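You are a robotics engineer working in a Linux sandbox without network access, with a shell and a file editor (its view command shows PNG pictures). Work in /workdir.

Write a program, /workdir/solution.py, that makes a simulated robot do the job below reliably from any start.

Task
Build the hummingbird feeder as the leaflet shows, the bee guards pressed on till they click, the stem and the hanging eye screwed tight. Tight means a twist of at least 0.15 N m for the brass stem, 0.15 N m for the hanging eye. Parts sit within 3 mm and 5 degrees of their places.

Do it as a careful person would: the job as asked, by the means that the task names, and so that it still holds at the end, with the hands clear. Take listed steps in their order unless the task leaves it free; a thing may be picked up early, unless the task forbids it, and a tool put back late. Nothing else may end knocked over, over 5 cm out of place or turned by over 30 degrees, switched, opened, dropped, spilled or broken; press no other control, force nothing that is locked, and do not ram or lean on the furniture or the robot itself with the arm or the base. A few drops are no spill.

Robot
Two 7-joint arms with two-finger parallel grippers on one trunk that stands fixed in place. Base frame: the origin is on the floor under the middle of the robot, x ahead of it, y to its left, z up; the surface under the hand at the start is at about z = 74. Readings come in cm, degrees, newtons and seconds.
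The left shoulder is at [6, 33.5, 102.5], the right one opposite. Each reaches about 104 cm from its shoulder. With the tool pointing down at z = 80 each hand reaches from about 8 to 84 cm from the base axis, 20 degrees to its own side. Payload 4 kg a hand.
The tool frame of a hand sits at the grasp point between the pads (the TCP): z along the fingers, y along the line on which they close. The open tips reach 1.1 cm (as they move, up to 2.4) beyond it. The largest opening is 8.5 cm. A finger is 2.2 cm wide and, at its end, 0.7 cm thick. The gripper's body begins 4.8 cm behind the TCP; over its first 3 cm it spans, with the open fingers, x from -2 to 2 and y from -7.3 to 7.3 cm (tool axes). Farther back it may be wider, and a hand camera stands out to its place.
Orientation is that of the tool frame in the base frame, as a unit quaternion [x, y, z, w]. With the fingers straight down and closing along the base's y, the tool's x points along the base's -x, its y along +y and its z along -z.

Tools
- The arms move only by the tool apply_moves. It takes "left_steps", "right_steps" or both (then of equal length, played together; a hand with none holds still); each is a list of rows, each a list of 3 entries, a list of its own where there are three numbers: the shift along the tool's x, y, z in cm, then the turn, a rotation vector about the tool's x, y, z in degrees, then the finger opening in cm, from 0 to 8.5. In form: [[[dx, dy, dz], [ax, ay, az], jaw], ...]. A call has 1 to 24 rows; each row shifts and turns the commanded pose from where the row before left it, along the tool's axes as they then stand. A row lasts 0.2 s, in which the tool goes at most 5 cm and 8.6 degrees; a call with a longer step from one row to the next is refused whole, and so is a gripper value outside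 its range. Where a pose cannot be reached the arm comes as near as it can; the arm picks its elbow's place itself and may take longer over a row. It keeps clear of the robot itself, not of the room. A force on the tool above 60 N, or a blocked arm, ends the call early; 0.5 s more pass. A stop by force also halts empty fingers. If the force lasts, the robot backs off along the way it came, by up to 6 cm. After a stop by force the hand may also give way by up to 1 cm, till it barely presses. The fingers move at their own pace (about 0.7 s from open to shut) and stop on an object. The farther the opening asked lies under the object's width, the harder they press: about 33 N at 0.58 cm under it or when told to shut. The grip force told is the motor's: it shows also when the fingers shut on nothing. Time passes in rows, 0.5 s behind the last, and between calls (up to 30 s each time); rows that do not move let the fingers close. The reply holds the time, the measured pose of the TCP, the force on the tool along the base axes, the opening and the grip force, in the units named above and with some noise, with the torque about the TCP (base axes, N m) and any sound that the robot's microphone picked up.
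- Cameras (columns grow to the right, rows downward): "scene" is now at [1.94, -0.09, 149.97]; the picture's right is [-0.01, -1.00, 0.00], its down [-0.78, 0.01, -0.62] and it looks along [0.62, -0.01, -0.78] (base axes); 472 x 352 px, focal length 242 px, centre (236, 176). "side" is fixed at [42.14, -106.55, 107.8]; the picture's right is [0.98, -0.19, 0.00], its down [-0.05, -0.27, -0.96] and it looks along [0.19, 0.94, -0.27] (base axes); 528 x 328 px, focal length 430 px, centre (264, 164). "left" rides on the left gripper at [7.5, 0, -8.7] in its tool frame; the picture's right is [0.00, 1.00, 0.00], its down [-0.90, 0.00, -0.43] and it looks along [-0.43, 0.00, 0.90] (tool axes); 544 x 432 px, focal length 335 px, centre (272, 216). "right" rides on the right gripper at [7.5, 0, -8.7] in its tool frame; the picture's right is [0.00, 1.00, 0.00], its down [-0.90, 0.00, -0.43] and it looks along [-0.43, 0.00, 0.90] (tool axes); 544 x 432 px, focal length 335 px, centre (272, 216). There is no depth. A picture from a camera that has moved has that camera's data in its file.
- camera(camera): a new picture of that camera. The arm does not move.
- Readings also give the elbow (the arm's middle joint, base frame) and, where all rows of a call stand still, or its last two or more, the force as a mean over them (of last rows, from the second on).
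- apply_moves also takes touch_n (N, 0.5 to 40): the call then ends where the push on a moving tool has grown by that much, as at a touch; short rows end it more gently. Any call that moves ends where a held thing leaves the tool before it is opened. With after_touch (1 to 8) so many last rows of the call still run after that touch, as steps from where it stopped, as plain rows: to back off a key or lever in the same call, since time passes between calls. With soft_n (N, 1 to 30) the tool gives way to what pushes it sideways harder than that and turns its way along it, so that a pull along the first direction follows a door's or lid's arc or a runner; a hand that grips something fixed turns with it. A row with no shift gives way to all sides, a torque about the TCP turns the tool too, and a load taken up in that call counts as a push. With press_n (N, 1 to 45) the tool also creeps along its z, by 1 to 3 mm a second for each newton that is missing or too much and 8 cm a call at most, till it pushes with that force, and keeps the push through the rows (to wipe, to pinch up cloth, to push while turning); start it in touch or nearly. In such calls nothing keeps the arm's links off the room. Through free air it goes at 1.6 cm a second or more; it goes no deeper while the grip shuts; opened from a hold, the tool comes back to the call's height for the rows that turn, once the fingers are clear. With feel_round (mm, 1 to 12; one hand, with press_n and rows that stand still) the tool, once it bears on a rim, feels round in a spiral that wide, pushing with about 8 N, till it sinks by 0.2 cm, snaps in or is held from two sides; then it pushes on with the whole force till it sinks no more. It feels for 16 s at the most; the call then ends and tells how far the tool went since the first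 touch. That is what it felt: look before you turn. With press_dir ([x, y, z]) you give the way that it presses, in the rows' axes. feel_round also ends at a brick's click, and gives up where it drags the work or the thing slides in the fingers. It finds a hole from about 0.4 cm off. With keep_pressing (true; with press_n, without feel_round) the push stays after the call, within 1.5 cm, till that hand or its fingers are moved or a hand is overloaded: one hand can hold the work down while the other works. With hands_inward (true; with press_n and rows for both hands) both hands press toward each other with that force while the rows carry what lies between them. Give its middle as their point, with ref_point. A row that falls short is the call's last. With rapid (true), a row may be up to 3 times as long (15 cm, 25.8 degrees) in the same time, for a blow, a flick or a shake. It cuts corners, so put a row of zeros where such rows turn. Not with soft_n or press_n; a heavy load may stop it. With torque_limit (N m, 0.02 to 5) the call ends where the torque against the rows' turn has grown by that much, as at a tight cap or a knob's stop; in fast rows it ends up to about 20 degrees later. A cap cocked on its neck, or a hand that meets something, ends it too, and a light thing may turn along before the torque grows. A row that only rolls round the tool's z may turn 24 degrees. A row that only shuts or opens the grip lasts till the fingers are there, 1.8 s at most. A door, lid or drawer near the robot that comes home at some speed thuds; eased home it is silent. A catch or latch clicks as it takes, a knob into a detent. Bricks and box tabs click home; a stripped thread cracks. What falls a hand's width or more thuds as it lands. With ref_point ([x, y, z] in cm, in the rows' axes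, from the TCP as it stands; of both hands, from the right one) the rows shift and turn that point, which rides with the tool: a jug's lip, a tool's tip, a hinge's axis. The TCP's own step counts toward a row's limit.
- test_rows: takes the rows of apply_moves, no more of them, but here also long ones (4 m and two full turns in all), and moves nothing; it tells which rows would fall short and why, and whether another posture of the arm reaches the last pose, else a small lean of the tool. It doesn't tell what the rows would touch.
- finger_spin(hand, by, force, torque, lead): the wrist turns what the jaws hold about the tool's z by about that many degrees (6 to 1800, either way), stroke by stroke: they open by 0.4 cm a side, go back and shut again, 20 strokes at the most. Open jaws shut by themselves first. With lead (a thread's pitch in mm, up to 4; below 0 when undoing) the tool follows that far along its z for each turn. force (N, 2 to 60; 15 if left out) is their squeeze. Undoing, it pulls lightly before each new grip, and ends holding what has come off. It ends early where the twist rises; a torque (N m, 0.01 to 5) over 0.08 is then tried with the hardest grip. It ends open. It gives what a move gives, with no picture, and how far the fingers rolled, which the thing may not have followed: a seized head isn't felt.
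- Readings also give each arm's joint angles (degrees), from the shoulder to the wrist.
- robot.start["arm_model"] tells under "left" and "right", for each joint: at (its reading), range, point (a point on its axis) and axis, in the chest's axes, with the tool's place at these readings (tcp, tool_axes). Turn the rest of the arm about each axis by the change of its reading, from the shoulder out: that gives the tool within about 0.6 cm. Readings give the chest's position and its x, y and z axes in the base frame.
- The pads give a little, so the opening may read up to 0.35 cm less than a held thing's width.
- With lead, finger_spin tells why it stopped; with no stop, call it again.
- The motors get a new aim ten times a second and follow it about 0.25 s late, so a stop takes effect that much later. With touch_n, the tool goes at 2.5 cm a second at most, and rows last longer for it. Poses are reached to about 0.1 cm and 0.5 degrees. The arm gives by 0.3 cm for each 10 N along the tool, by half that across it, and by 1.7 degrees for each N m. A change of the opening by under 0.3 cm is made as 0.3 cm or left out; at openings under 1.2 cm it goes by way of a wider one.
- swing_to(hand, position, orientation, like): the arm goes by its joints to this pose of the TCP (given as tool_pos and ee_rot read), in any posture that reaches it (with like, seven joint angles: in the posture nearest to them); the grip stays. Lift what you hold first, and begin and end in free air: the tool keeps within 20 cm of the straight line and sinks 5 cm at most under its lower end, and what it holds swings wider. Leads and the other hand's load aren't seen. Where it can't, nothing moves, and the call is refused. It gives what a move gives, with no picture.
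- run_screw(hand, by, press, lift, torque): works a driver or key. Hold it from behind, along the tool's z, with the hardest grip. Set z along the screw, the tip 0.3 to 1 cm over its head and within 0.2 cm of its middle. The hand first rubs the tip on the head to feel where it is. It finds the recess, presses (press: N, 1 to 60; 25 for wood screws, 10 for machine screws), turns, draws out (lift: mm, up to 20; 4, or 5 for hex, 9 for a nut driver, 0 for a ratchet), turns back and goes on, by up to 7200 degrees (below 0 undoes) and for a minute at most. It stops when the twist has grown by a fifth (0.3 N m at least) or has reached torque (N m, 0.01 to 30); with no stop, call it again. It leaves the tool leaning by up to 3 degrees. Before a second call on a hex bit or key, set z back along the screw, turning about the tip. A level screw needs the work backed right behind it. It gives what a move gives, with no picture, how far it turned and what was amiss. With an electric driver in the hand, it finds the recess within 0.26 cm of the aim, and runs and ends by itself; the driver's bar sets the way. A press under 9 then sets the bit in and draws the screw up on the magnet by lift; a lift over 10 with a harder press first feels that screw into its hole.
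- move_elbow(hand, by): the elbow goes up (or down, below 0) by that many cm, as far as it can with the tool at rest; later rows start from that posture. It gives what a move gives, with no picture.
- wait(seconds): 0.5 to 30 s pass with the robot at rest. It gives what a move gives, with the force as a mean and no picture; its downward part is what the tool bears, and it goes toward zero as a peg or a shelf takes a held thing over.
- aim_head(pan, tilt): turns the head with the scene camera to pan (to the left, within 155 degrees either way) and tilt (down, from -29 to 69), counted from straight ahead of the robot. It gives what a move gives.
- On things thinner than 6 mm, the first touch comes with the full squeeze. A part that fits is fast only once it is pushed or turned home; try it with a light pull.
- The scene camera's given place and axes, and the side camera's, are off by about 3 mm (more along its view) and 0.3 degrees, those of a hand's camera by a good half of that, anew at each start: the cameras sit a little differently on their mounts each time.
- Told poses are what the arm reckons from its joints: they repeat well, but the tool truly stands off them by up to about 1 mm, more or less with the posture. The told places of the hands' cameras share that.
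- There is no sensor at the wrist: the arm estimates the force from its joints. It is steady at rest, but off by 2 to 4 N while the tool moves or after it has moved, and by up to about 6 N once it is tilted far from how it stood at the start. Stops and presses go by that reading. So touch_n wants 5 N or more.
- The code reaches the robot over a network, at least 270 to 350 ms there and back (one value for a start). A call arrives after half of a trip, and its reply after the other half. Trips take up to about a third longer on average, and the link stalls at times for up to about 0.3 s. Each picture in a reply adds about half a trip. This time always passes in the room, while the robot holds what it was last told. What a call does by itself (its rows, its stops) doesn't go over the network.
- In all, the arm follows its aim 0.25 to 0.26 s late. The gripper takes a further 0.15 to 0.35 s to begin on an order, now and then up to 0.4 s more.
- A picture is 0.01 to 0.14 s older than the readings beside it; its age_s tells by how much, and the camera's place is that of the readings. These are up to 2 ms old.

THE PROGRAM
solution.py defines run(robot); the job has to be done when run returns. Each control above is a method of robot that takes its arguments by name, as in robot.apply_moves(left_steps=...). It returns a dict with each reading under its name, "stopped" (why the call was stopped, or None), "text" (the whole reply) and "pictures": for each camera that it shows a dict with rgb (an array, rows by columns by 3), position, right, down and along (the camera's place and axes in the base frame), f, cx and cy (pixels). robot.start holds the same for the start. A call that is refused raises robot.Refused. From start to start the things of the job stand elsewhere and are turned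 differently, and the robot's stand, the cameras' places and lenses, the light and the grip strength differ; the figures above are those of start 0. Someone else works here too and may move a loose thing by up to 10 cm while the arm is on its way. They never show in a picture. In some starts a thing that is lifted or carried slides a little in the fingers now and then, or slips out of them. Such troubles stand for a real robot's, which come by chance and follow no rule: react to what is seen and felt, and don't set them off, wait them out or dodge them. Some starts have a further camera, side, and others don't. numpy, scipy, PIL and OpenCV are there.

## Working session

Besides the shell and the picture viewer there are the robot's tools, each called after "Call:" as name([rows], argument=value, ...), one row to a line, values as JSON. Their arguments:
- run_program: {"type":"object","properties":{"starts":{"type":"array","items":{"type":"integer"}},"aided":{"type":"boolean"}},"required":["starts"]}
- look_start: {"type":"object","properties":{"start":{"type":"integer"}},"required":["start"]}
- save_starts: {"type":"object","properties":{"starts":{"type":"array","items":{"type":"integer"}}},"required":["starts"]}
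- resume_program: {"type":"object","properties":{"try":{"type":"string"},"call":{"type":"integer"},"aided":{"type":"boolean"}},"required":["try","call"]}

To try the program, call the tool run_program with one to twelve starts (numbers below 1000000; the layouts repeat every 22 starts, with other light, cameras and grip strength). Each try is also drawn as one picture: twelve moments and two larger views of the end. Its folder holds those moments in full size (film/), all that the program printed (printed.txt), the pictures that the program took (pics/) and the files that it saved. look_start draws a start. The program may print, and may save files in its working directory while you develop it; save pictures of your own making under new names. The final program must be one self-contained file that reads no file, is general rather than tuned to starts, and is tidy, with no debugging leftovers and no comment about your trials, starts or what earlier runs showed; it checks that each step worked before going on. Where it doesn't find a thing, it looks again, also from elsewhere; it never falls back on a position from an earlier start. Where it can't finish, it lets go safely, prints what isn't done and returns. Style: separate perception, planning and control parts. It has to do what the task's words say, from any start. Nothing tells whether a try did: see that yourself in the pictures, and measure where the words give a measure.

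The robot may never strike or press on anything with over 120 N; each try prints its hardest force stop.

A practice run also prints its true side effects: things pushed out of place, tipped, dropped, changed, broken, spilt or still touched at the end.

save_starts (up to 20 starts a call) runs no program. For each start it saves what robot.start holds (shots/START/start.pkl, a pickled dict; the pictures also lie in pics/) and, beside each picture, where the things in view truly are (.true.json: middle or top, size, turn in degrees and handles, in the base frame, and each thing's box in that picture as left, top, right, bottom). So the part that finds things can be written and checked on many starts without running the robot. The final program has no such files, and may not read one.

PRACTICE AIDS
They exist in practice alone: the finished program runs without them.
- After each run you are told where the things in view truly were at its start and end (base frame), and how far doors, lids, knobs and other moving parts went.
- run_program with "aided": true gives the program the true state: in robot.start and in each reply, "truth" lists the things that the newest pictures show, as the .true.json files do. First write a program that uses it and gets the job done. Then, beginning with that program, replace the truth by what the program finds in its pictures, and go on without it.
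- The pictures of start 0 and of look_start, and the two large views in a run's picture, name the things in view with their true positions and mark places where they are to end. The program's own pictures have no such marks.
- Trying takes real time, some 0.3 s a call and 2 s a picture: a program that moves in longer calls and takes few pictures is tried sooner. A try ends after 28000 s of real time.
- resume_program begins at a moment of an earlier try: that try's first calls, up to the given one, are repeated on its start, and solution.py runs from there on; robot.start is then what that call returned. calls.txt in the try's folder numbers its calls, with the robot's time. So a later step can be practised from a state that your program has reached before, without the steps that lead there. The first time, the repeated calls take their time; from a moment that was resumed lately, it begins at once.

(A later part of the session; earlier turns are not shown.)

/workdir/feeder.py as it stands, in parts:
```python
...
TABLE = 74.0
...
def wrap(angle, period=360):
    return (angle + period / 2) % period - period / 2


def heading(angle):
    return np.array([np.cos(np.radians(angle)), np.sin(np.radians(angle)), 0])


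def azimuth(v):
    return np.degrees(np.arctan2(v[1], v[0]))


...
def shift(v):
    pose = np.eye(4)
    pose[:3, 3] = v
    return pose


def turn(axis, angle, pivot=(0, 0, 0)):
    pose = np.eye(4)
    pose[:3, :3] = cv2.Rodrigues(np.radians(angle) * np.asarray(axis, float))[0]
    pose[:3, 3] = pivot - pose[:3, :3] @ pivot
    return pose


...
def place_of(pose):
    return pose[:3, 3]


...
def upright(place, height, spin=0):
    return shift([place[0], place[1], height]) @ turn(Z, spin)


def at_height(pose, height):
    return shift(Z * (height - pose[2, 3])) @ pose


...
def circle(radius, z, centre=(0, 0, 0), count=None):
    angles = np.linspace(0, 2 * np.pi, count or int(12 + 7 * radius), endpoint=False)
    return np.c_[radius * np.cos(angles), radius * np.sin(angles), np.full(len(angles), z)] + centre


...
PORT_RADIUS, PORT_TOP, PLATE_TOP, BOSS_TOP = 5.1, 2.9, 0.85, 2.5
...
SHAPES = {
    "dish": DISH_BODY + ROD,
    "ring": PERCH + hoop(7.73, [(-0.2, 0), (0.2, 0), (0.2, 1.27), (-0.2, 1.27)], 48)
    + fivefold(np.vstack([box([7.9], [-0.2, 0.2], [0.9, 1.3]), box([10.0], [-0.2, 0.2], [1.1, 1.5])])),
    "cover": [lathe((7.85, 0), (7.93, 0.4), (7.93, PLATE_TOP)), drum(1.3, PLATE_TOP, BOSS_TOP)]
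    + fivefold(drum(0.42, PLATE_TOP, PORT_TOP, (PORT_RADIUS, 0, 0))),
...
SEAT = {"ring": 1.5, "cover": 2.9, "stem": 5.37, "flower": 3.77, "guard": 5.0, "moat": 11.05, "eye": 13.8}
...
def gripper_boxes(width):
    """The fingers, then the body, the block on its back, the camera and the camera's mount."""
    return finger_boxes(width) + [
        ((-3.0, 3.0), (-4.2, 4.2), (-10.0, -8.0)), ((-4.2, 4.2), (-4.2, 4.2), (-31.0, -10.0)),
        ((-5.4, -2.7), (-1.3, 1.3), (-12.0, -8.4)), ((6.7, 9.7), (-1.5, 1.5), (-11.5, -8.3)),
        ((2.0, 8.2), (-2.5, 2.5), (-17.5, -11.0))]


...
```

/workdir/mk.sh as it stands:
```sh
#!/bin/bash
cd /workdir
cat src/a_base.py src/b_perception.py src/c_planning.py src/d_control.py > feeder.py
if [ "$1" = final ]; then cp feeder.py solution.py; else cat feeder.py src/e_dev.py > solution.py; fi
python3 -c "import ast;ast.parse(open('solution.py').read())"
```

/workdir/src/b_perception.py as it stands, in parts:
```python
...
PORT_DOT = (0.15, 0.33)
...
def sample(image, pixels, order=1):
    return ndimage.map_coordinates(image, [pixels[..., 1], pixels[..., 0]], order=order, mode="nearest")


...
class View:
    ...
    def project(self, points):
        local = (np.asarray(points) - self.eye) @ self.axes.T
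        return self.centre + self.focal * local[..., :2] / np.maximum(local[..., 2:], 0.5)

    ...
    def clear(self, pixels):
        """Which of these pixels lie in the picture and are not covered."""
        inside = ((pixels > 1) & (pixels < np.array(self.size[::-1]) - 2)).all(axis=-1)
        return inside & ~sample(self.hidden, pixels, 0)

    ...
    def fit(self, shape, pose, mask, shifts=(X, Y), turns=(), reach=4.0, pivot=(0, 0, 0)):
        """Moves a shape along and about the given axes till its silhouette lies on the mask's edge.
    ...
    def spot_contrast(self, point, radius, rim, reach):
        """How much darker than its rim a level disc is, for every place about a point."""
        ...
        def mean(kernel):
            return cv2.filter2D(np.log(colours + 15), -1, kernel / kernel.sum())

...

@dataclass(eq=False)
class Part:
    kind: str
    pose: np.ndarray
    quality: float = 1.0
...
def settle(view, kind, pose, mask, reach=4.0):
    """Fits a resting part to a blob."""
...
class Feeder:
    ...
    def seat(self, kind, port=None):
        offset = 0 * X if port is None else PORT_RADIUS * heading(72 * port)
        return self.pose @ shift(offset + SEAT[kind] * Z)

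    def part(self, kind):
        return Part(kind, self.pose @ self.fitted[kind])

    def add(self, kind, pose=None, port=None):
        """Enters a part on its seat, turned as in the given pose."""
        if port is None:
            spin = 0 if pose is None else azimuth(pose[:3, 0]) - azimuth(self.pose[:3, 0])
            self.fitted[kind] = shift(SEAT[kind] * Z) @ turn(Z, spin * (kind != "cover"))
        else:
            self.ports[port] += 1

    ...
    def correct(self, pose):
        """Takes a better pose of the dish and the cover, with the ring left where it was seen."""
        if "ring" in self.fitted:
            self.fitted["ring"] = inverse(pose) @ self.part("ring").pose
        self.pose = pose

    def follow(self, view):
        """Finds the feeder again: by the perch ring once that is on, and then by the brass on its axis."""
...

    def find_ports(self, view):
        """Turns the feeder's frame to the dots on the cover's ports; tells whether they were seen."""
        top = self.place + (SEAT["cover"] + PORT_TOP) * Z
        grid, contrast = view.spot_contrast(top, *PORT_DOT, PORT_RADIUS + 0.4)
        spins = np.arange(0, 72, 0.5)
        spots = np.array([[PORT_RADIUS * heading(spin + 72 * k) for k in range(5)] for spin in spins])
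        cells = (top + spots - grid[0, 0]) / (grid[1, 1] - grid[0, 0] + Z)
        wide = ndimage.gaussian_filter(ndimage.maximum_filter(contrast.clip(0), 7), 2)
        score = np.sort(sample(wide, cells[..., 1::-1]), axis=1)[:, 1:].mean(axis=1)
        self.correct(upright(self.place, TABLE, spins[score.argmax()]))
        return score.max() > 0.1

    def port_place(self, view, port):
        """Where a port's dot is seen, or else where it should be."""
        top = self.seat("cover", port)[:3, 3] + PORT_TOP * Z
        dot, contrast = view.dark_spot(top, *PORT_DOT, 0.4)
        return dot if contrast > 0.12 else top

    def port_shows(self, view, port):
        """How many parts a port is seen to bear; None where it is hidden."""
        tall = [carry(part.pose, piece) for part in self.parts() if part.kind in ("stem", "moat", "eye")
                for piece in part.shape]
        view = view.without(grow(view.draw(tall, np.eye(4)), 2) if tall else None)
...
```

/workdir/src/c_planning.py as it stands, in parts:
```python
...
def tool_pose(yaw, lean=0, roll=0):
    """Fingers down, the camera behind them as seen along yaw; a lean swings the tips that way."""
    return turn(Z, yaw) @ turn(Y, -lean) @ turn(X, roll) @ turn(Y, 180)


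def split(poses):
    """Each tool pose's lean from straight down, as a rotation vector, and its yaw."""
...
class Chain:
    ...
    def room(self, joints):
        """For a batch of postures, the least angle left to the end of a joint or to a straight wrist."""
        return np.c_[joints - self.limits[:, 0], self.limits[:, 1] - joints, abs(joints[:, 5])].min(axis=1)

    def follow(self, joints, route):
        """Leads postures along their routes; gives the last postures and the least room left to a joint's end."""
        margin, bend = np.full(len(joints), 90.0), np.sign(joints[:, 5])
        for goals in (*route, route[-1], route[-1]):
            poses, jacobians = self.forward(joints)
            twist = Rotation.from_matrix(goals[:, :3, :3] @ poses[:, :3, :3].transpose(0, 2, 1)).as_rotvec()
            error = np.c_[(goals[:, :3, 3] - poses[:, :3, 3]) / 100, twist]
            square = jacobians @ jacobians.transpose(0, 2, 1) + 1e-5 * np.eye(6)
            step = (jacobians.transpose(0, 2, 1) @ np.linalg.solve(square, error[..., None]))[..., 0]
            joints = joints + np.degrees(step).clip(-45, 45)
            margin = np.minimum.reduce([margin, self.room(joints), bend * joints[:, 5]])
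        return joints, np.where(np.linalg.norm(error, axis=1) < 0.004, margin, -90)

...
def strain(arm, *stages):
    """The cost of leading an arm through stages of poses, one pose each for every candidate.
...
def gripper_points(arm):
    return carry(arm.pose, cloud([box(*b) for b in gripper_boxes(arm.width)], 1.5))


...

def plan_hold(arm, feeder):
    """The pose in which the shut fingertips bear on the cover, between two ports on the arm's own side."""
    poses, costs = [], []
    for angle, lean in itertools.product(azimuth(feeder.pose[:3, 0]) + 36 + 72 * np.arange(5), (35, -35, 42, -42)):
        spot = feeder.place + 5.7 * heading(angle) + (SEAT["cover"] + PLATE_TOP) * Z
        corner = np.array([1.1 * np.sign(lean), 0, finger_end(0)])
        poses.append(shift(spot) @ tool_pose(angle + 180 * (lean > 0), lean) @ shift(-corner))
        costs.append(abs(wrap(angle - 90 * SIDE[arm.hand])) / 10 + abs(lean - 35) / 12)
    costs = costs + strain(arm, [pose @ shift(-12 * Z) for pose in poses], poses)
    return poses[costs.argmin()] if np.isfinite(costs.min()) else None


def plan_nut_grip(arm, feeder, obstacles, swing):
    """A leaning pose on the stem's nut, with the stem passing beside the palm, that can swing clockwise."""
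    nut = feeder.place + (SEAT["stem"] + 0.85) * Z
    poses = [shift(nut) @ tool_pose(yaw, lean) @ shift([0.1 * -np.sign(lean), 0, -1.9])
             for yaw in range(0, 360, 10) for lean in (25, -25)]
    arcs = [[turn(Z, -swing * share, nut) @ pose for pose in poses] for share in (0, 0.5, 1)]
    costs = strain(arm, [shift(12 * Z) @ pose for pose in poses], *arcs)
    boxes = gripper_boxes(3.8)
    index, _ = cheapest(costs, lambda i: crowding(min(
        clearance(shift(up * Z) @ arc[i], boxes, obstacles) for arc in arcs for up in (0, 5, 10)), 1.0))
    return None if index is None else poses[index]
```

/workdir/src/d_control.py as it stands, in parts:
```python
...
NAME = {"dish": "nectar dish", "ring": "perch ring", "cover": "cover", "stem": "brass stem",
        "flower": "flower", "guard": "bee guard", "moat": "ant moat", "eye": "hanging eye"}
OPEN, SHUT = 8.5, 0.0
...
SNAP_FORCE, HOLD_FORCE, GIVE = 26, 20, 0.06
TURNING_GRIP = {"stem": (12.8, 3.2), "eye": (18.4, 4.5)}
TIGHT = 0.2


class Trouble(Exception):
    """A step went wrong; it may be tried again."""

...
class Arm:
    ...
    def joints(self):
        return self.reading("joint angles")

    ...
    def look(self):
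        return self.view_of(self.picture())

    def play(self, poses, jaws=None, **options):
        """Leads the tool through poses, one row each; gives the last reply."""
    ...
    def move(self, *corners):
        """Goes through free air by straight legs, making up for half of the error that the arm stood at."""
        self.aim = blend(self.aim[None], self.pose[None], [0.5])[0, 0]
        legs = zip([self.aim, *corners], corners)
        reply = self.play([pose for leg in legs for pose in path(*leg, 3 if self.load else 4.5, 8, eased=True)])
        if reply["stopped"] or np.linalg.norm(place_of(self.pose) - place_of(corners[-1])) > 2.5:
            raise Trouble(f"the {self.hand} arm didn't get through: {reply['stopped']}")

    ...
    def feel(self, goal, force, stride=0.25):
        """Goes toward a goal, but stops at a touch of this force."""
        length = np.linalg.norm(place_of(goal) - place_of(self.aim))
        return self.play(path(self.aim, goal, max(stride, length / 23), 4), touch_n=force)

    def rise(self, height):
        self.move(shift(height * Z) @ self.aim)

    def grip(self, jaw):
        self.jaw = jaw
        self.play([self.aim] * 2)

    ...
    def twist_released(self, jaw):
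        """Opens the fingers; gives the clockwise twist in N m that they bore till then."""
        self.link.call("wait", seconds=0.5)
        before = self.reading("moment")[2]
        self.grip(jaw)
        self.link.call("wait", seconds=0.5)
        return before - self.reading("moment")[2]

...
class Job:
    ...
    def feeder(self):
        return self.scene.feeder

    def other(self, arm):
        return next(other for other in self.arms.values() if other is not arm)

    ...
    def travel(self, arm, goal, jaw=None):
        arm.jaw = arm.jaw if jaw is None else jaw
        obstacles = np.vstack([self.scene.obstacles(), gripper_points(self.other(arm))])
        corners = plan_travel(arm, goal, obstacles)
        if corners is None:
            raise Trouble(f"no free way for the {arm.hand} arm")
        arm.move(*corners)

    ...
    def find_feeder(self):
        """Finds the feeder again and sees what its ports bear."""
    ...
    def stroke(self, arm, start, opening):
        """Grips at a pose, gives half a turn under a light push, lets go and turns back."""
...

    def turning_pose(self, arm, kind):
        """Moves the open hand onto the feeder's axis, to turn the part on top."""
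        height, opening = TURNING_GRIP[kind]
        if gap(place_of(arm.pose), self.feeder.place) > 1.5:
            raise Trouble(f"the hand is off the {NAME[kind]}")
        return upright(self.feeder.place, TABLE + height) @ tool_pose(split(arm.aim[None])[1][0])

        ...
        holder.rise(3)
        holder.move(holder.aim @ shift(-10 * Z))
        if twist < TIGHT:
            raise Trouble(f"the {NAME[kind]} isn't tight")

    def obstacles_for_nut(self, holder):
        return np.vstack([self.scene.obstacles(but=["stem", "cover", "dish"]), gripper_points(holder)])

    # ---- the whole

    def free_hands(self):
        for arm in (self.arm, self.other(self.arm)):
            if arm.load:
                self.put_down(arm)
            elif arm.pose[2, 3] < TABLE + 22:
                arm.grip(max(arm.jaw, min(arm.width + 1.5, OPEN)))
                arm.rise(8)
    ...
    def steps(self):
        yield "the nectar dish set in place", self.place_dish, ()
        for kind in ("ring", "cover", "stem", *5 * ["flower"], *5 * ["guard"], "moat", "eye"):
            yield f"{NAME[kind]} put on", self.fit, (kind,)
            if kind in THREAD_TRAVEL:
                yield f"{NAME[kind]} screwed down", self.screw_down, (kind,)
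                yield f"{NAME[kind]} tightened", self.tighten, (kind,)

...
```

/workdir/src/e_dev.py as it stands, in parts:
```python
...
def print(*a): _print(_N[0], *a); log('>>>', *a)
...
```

```bash
cd /workdir; python3 - <<'EOF'
p='/workdir/src/b_perception.py'; s=open(p).read()
a=s.index("    def find_ports(self, view):"); b=s.index("    def port_place")
s=s[:a]+'''    def find_ports(self, view):
        """Turns the feeder's frame to the ports, by their dots or their guards; tells whether they were seen."""
        spins = azimuth(self.pose[:3, 0]) + np.arange(-36, 36, 0.5)
        spots = self.place + [[PORT_RADIUS * heading(spin + 72 * port) for port in range(5)] for spin in spins]
        grid, contrast = view.spot_contrast(self.place + (SEAT["cover"] + PORT_TOP) * Z, *PORT_DOT, PORT_RADIUS + 0.4)
        cells = (spots - grid[0, 0]) / (grid[1, 1] - grid[0, 0] + Z)
        dots = sample(ndimage.gaussian_filter(ndimage.maximum_filter(contrast.clip(0), 7), 2), cells[..., 1::-1])
        pixels = view.project(spots[:, :, None] + circle(0.7, SEAT["guard"] + 0.8))
        guards = (sample(view.masks["gold"], pixels, 0) & view.clear(pixels)).mean(axis=2) / 3
        score = np.sort(np.where(np.equal(self.ports, 2), guards, dots), axis=1)[:, 2:].mean(axis=1)
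        score = ndimage.gaussian_filter1d(score, 3, mode="wrap")
        if score.max() > 0.1:
            self.correct(upright(self.place, TABLE, spins[score.argmax()]))
        return score.max() > 0.1

    def find_eye(self, view):
        """Sees which way the eye's ring faces."""
        guesses = [self.seat("eye") @ turn(Z, spin) for spin in range(0, 180, 30)]
        fits = [view.fit(SHAPES["eye"][1:], pose, view.masks["gold"], (Z,), (Z,)) for pose in guesses]
        self.add("eye", max(fits, key=lambda fit: fit[1])[0])

'''+s[b:]
open(p,'w').write(s)

p='/workdir/src/c_planning.py'; s=open(p).read()
s=s.replace('''        margin, bend = np.full(len(joints), 90.0), np.sign(joints[:, 5])
''','''        margin, bend = np.full(len(joints), 90.0), np.sign(joints[:, 5])
        grace = np.maximum(5 - self.room(joints), 0)
''')
s=s.replace("< 0.004, margin, -90)","< 0.004, margin + grace, -90)")
s=s.replace('''def plan_hold(''','''def plan_turning_grip(arm, feeder, kind):
    """An upright pose on the stem's collar or the eye's ring from which the hand can give half a turn."""
    yaws = azimuth(feeder.part("eye").pose[:3, 1]) + np.array([0, 180]) if kind == "eye" else range(0, 360, 15)
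    poses = [upright(feeder.place, TABLE + TURNING_GRIP[kind][0]) @ tool_pose(yaw) for yaw in yaws]
    costs = strain(arm, [shift(5 * Z) @ pose for pose in poses],
                   *([turn(Z, angle, feeder.place) @ pose for pose in poses] for angle in (0, -95, -190)))
    return poses[costs.argmin()] if np.isfinite(costs.min()) else None


def plan_hold(''')
s=s.replace('''def plan_nut_grip(arm, feeder, obstacles, swing):
    """A leaning pose on the stem's nut, with the stem passing beside the palm, that can swing clockwise."""
    nut = feeder.place +''','''def plan_nut_grip(arm, holder, scene, swing):
    """A leaning pose on the stem's nut, with the stem passing beside the palm, that can swing clockwise."""
    obstacles = np.vstack([scene.obstacles(but=["stem", "cover", "dish"]), gripper_points(holder)])
    nut = scene.feeder.place +''')
s=s.replace("    boxes = gripper_boxes(3.8)\n","    boxes = gripper_boxes(NUT_OPENING)\n")
s=s.replace('''

@dataclass
class Grasp:''','''TURNING_GRIP = {"stem": (12.8, 3.2), "eye": (18.4, 4.5)}
NUT_OPENING = 3.8


@dataclass
class Grasp:''')
open(p,'w').write(s)

p='/workdir/src/d_control.py'; s=open(p).read()
s=s.replace('''TURNING_GRIP = {"stem": (12.8, 3.2), "eye": (18.4, 4.5)}\n''','')
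a=s.index("    def turning_pose"); b=s.index("    # ---- the whole")
s=s[:a]+'''    def turning_pose(self, kind):
        """The pose on the feeder's axis in which the working hand, turned as it is, grips the part on top."""
        return upright(self.feeder.place, TABLE + TURNING_GRIP[kind][0]) @ tool_pose(split(self.arm.aim[None])[1][0])

    def reach_over(self, kind):
        """Brings the open fingers round the stem's collar or the eye's ring, unless they are there."""
        arm = self.arm
        if np.linalg.norm(place_of(arm.pose) - place_of(self.turning_pose(kind))) > 2.5:
            view = self.find_feeder()
            if kind == "eye":
                self.feeder.find_eye(view)
            arm = self.arm
            pose = plan_turning_grip(arm, self.feeder, kind)
            if pose is None:
                raise Trouble(f"no way to turn the {NAME[kind]}")
            self.travel(arm, shift(5 * Z) @ pose, TURNING_GRIP[kind][1])
            if arm.feel(pose, 9)["stopped"]:
                raise Trouble(f"the fingers met the {NAME[kind]}")
        return arm

    def sight_feeder(self, arm):
        view = arm.look()
        if not self.feeder.follow(view):
            raise Trouble("the feeder isn't to be seen")
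        return view

    def screw_down(self, kind):
        """Turns a part down its thread till the whole feeder turns along with it."""
        arm = self.reach_over(kind)
        for _ in range(16):
            spin = azimuth(self.feeder.pose[:3, 0])
            self.sight_feeder(arm)
            if abs(wrap(azimuth(self.feeder.pose[:3, 0]) - spin, 72)) > 14:
                return
            self.stroke(arm, self.turning_pose(kind), TURNING_GRIP[kind][1])
        raise Trouble(f"the {NAME[kind]} doesn't come down on its thread")

    def hold_down(self, arm):
        """Has the other hand press the cover down with its shut fingertips, while this one looks on."""
        holder = self.other(arm)
        if not self.feeder.find_ports(self.sight_feeder(arm)):
            raise Trouble("the cover's ports aren't to be seen")
        pose = plan_hold(holder, self.feeder)
        if pose is None:
            raise Trouble("no way to hold the feeder")
        self.travel(holder, pose @ shift(-12 * Z), SHUT)
        holder.settle(shift(2.5 * Z) @ pose)
        holder.feel(shift(-0.6 * Z) @ pose, 6)
        if abs(holder.pose[2, 3] - pose[2, 3]) > 0.5:
            raise Trouble("the holding fingers didn't meet the cover")
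        holder.feel(shift(-HOLD_FORCE * GIVE * Z) @ holder.aim, 1.5 * HOLD_FORCE)
        self.feeder.follow(arm.look())

    def wrench(self, arm, kind, swing, opening):
        """Grips, swings about the feeder's axis and lets go; tells whether the twist was enough."""
        arm.grip(SHUT)
        arm.play(self.arc(arm, swing, 2.7), torque_limit=0.6)
        twist = arm.twist_released(opening)
        print(f"The {NAME[kind]} took a twist of {twist:.2f} N m.")
        return twist >= TIGHT

    def arc(self, arm, swing, step):
        count = int(np.ceil(abs(swing) / step))
        return [turn(Z, -swing * (row + 1) / count, self.feeder.place) @ arm.aim for row in range(count)]

    def back_off(self, arm, height):
        arm.rise(height)
        holder = self.other(arm)
        holder.rise(3)
        holder.move(holder.aim @ shift(-10 * Z))

    def tighten_stem(self):
        """Tightens the stem by its nut; the fingers slip over its corners, so swings of different length are tried."""
        arm = self.arm
        arm.move(at_height(arm.aim, TABLE + 21))
        self.hold_down(arm)
        swings = (42, 51, 60, 33, 46, 55)
        start = plan_nut_grip(arm, self.other(arm), self.scene, max(swings))
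        if start is None:
            raise Trouble("no way to grip the stem's nut")
        self.travel(arm, shift(12 * Z) @ start, NUT_OPENING)
        arm.settle(shift(3 * Z) @ start)
        arm.feel(start, 10)
        for swing in swings:
            if self.wrench(arm, "stem", swing, NUT_OPENING):
                return self.back_off(arm, 12)
            arm.play(self.arc(arm, wrap(azimuth(arm.aim[:3, 1]) - azimuth(start[:3, 1])), 7))
        raise Trouble("the brass stem isn't tight")

    def tighten_eye(self):
        arm = self.reach_over("eye")
        self.hold_down(arm)
        for swing in (28, 15, 15, 15):
            arm.settle(self.turning_pose("eye"))
            if self.wrench(arm, "eye", swing, TURNING_GRIP["eye"][1]):
                return self.back_off(arm, 5)
        raise Trouble("the hanging eye isn't tight")

'''+s[b:]
s=s.replace('''self.tighten, (kind,)''','''self.tighten_stem if kind == "stem" else self.tighten_eye, ()''')
open(p,'w').write(s)
EOF
./mk.sh; python3 tmp/mock.py 0 19 | cut -c1-300
```

```text
0 283 2466 7s [57. -1.] swing left; stem:raise40; Trouble: the brass stem doesn't come down on its thread.; Trouble: the brass stem doesn't come down on its thread.; Trouble: the brass stem doesn't come down on its thread.; Trouble: the brass stem doesn't come down on its thread.; Trouble: the brass
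19 231 1844 7s [43.  6.] swing right; swing left; stem:bring0; stem:raise40; Trouble: the brass stem doesn't come down on its thread.; Trouble: the brass stem doesn't come down on its thread.; Trouble: the brass stem doesn't come down on its thread.; Trouble: no way to turn the brass stem.; Trouble:
```

Call:
run_program(starts=[0], aided=true)

```text
start 0: the program ran to its end; ended at 893 s after 402 calls; force stops 2, the hardest at 66 N; side effects: feeder flower4 is still touched; feeder guard4 is still touched; picture: runs/022_start0/film.png
truly, at the start (base frame, cm): nectar dish middle [68.1, -3.5, 77.2], turned 57.0 degrees; perch ring middle [65.4, 23.5, 74.8], turned -76.0 degrees; feeder cover middle [63.2, -29.7, 75.4], turned -166.0 degrees; flower middle [47.5, 9.9, 74.6], turned 104.0 degrees; flower middle [86.9, -34.9, 74.6], turned 130.0 degrees; flower middle [63.2, -57.0, 74.6], turned 154.0 degrees; flower middle [44.2, -8.5, 74.6], turned 125.0 degrees; flower middle [48.7, -30.1, 74.6], turned -152.0 degrees; ant moat middle [34.6, 16.3, 75.4], turned 140.0 degrees; bee guard middle [73.7, -46.7, 74.8], turned 88.0 degrees; bee guard middle [46.8, -52.6, 74.8], turned 72.0 degrees; bee guard middle [68.8, -46.7, 74.8], turned 77.0 degrees; bee guard middle [65.1, -42.8, 74.8], turned -21.0 degrees; bee guard middle [46.0, -42.7, 74.8], turned 141.0 degrees; brass stem middle [42.9, 18.3, 75.0], turned -52.0 degrees; hanging eye middle [43.8, 37.4, 74.8], turned -132.0 degrees
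truly, at the end (base frame, cm): nectar dish middle [61.2, -20.2, 77.2], turned 59.0 degrees; perch ring middle [61.2, -20.1, 76.3], turned -139.0 degrees; feeder cover middle [61.2, -20.2, 78.3], turned -159.0 degrees; flower middle [56.1, -20.5, 78.4], turned 48.0 degrees; flower middle [65.2, -17.0, 78.4], turned 18.0 degrees; flower middle [59.4, -15.5, 78.4], turned -111.0 degrees; flower middle [59.9, -25.1, 78.4], turned 81.0 degrees; flower middle [65.5, -23.0, 78.4], turned -103.0 degrees; ant moat middle [34.6, 16.3, 75.4], turned 140.0 degrees; bee guard middle [73.7, -46.7, 74.8], turned 88.0 degrees; bee guard middle [46.8, -52.6, 74.8], turned 72.0 degrees; bee guard middle [68.8, -46.7, 74.8], turned 77.0 degrees; bee guard middle [59.8, -25.2, 79.8], turned -10.0 degrees; bee guard middle [65.4, -23.0, 79.8], turned -147.0 degrees; brass stem middle [61.2, -20.2, 84.1], turned -162.0 degrees; hanging eye middle [43.8, 37.4, 74.8], turned -132.0 degrees
34 Trouble: the fingers missed the nectar dish.
110 Trouble: the brass stem has slid in the fingers.
126 Trouble: the brass stem has slid in the fingers.
142 Trouble: the brass stem has slid in the fingers.
158 Trouble: the brass stem has slid in the fingers.
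213 The brass stem took a twist of -0.08 N m.
219 The brass stem took a twist of 0.36 N m.
274 Trouble: the flower has slid in the fingers.
305 Trouble: the flower has slid in the fingers.
372 Trouble: the bee guard has slid in the fingers.
398 Trouble: the bee guard didn't click.
399 Trouble: the right arm didn't get through: None.
400 Trouble: the right arm didn't get through: stopped in row 7 (right hand): the force on the tool passed its limit at 65 N (the readings are from after the stop); the commanded pose is now the measured one.
401 Trouble: the right arm didn't get through: None.
401 Not done: bee guard put on, bee guard put on, bee guard put on, bee guard put on, ant moat put on, hanging eye put on, hanging eye screwed down, hanging eye tightened.
ild
    self.free_hands()
    ~~~~~~~~~~~~~~~^^
  File "solution.py", line 1766, in free_hands
    self.put_down(arm)
    ~~~~~~~~~~~~~^^^^^
  File "solution.py", line 1541, in put_down
    self.travel(arm, shift(1.5 * Z) @ pose)
    ~~~~~~~~~~~^^^^^^^^^^^^^^^^^^^^^^^^^^^^
  File "solution.py", line 1406, in travel
    arm.move(*corners)
    ~~~~~~~~^^^^^^^^^^
  File "solution.py", line 1339, in move
    raise Trouble(f"the {self.hand} arm didn't get through: {reply['stopped']}")
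<run_path>.Trouble: the right arm didn't get through: stopped in row 7 (right hand): the force on the tool passed its limit at 66 N (the readings are from after the stop); the commanded pose is now the measured one

402 calls, 893 s robot, 780 s real
```

```bash
cd /workdir; ls; wc -l src/*; cat src/a_base.py
```

```text
feeder.py
mk.sh
pics
runs
shots
solution.py
src
start0
tmp
  186 src/a_base.py
  592 src/b_perception.py
  441 src/c_planning.py
  594 src/d_control.py
   70 src/e_dev.py
 1883 total
"""Builds the hummingbird feeder of the leaflet with two arms and their hand cameras.

The file has four parts: models of the parts and the gripper, perception, planning and
control.  Lengths are in cm, angles in degrees, and poses are 4 x 4 matrices in the base frame.
"""
import copy
import itertools
from dataclasses import dataclass

import cv2
import numpy as np
from scipy import ndimage
from scipy.optimize import least_squares
from scipy.spatial import cKDTree
from scipy.spatial.transform import Rotation

# ======================================================================================
# Models
# ======================================================================================

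TABLE = 74.0
X, Y, Z = np.eye(3)


def unit(v):
    return v / np.linalg.norm(v)


def wrap(angle, period=360):
    return (angle + period / 2) % period - period / 2


def heading(angle):
    return np.array([np.cos(np.radians(angle)), np.sin(np.radians(angle)), 0])


def azimuth(v):
    return np.degrees(np.arctan2(v[1], v[0]))


def gap(a, b):
    """Distance as seen from above."""
    return np.linalg.norm(np.asarray(a)[..., :2] - np.asarray(b)[..., :2], axis=-1)


def shift(v):
    pose = np.eye(4)
    pose[:3, 3] = v
    return pose


def turn(axis, angle, pivot=(0, 0, 0)):
    pose = np.eye(4)
    pose[:3, :3] = cv2.Rodrigues(np.radians(angle) * np.asarray(axis, float))[0]
    pose[:3, 3] = pivot - pose[:3, :3] @ pivot
    return pose


def rotation_vector(pose):
    return Rotation.from_matrix(pose[:3, :3]).as_rotvec(degrees=True)


def inverse(pose):
    return np.linalg.inv(pose)


def carry(pose, points):
    return np.asarray(points) @ pose[:3, :3].T + pose[:3, 3]


def place_of(pose):
    return pose[:3, 3]


def tilt_of(pose):
    return np.degrees(np.arccos(np.clip(pose[2, 2], -1, 1)))


def upright(place, height, spin=0):
    return shift([place[0], place[1], height]) @ turn(Z, spin)


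def at_height(pose, height):
    return shift(Z * (height - pose[2, 3])) @ pose


# A shape is a list of convex pieces, each given by its corner points.  A part's frame has its
# origin in the middle of its foot and z along its axis.

def circle(radius, z, centre=(0, 0, 0), count=None):
    angles = np.linspace(0, 2 * np.pi, count or int(12 + 7 * radius), endpoint=False)
    return np.c_[radius * np.cos(angles), radius * np.sin(angles), np.full(len(angles), z)] + centre


def lathe(*profile, centre=(0, 0, 0)):
    """A convex solid of revolution through these (radius, height) pairs."""
    return np.vstack([circle(radius, z, centre) for radius, z in profile])


def drum(radius, bottom, top, centre=(0, 0, 0)):
    return lathe((radius, bottom), (radius, top), centre=centre)


def hoop(radius, section, count):
    """A ring about z with this cross-section, given as (outward, upward) pairs."""
    cuts = [np.array([(radius + out) * heading(angle) + up * Z for out, up in section])
            for angle in np.linspace(0, 360, count + 1)]
    return [np.vstack(pair) for pair in zip(cuts, cuts[1:])]


def round_section(radius, z):
    return circle(radius, 0, (0, z, 0), 12)[:, :2]


def box(x, y, z):
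    return np.array(list(itertools.product(x, y, z)), float)


def cloud(shape, pitch=0.6):
    """Points spread through a shape, its corners first."""
    points = list(shape)
    for piece in shape:
        ends = piece[::max(1, len(piece) // 40)]
        for share in np.linspace(0, 0.5, int(np.ptp(piece, axis=0).max() / pitch / 2) + 2)[1:]:
            points.append((ends[:, None] * share + ends * (1 - share)).reshape(-1, 3))
    points = np.vstack(points)
    return points[np.unique(np.round(points / pitch), axis=0, return_index=True)[1]]


def fivefold(piece):
    return [carry(turn(Z, 72 * k), piece) for k in range(5)]


BIG, ON_PORT = ("dish", "ring", "cover"), ("flower", "guard")
PORT_RADIUS, PORT_TOP, PLATE_TOP, BOSS_TOP = 5.1, 2.9, 0.85, 2.5
PERCH_RADIUS, PERCH_HEIGHT = 10.1, 1.28
DISH_BODY = [lathe((6.0, 0), (8.1, 1.3), (8.1, 1.5)), drum(7.38, 1.5, 3.27)]
ROD = [drum(0.25, 3.3, 6.4)]
PERCH = hoop(PERCH_RADIUS, round_section(0.31, PERCH_HEIGHT), 60)
THREAD = [drum(0.25, 5.8, 9.4)]
SHAPES = {
    "dish": DISH_BODY + ROD,
    "ring": PERCH + hoop(7.73, [(-0.2, 0), (0.2, 0), (0.2, 1.27), (-0.2, 1.27)], 48)
    + fivefold(np.vstack([box([7.9], [-0.2, 0.2], [0.9, 1.3]), box([10.0], [-0.2, 0.2], [1.1, 1.5])])),
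    "cover": [lathe((7.85, 0), (7.93, 0.4), (7.93, PLATE_TOP)), drum(1.3, PLATE_TOP, BOSS_TOP)]
    + fivefold(drum(0.42, PLATE_TOP, PORT_TOP, (PORT_RADIUS, 0, 0))),
    "stem": [drum(1.3, 0, 1.4), drum(0.4, 1.4, 5.4), drum(0.9, 5.4, 5.8)] + THREAD,
    "flower": fivefold(lathe((0.72, 0), (0.86, 1.2), centre=(0.8, 0, 0))),
    "guard": [lathe((0.81, 0), (0.81, 1.23), (0.47, 1.57))],
    "moat": [lathe((2.28, 0), (2.44, 2.55)), drum(0.7, 2.5, 2.8)],
    "eye": [lathe((1.1, 0), (1.1, 1.3), (0.8, 1.7))]
    + [carry(shift(3.35 * Z) @ turn(Y, 90), piece) for piece in hoop(1.63, round_section(0.22, 0), 24)],
}
HEIGHT = {kind: np.vstack(shape)[:, 2].max() for kind, shape in SHAPES.items()}
CLOUD = {kind: cloud(shape, 0.8 if kind in BIG else 0.35) for kind, shape in SHAPES.items()}
RADIUS = {kind: max(gap(points, Z).max(), HEIGHT[kind] / 2) for kind, points in CLOUD.items()}

# Heights of a part's foot above the table: where it meets what it goes on, and where it ends.
ENTRY = {"ring": 3.3, "cover": 6.4, "stem": 6.4, "flower": 5.8, "guard": 5.8, "moat": 14.75, "eye": 14.75}
SEAT = {"ring": 1.5, "cover": 2.9, "stem": 5.37, "flower": 3.77, "guard": 5.0, "moat": 11.05, "eye": 13.8}
THREAD_TRAVEL = {"stem": 0.5, "eye": 0.42}
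SHORT_OF_SEAT = {"guard": 0.2, **THREAD_TRAVEL}


def finger_end(width):
    """How far the fingertips reach beyond the TCP at this opening."""
    return np.sqrt(5.75 ** 2 - (width / 2 - 0.55) ** 2) - 3.3


def finger_boxes(width):
    """Pads, their backs and the links of both fingers, as (x, y, z) ranges in the tool frame."""
    side, end = width / 2, finger_end(width)
    one = [((-1.1, 1.1), (side, side + 0.75), (end - 3.75, end)),
           ((-0.75, 0.75), (side + 0.75, side + 1.4), (end - 3.75, end - 0.65)),
           ((-2.0, 2.0), (side + 0.3, side + 2.0), (-5.5, end - 3.8)),
           ((-1.4, 1.4), (side + 0.3, side + 3.9), (-6.0, end - 3.9)),
           ((-2.0, 2.0), (0, max(5.2, side + 3.1)), (-8.0, -4.8))]
    return [(x, sorted(sign * np.array(y)), z) for x, y, z in one for sign in (1, -1)]


def gripper_boxes(width):
    """The fingers, then the body, the block on its back, the camera and the camera's mount."""
    return finger_boxes(width) + [
        ((-3.0, 3.0), (-4.2, 4.2), (-10.0, -8.0)), ((-4.2, 4.2), (-4.2, 4.2), (-31.0, -10.0)),
        ((-5.4, -2.7), (-1.3, 1.3), (-12.0, -8.4)), ((6.7, 9.7), (-1.5, 1.5), (-11.5, -8.3)),
        ((2.0, 8.2), (-2.5, 2.5), (-17.5, -11.0))]
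```

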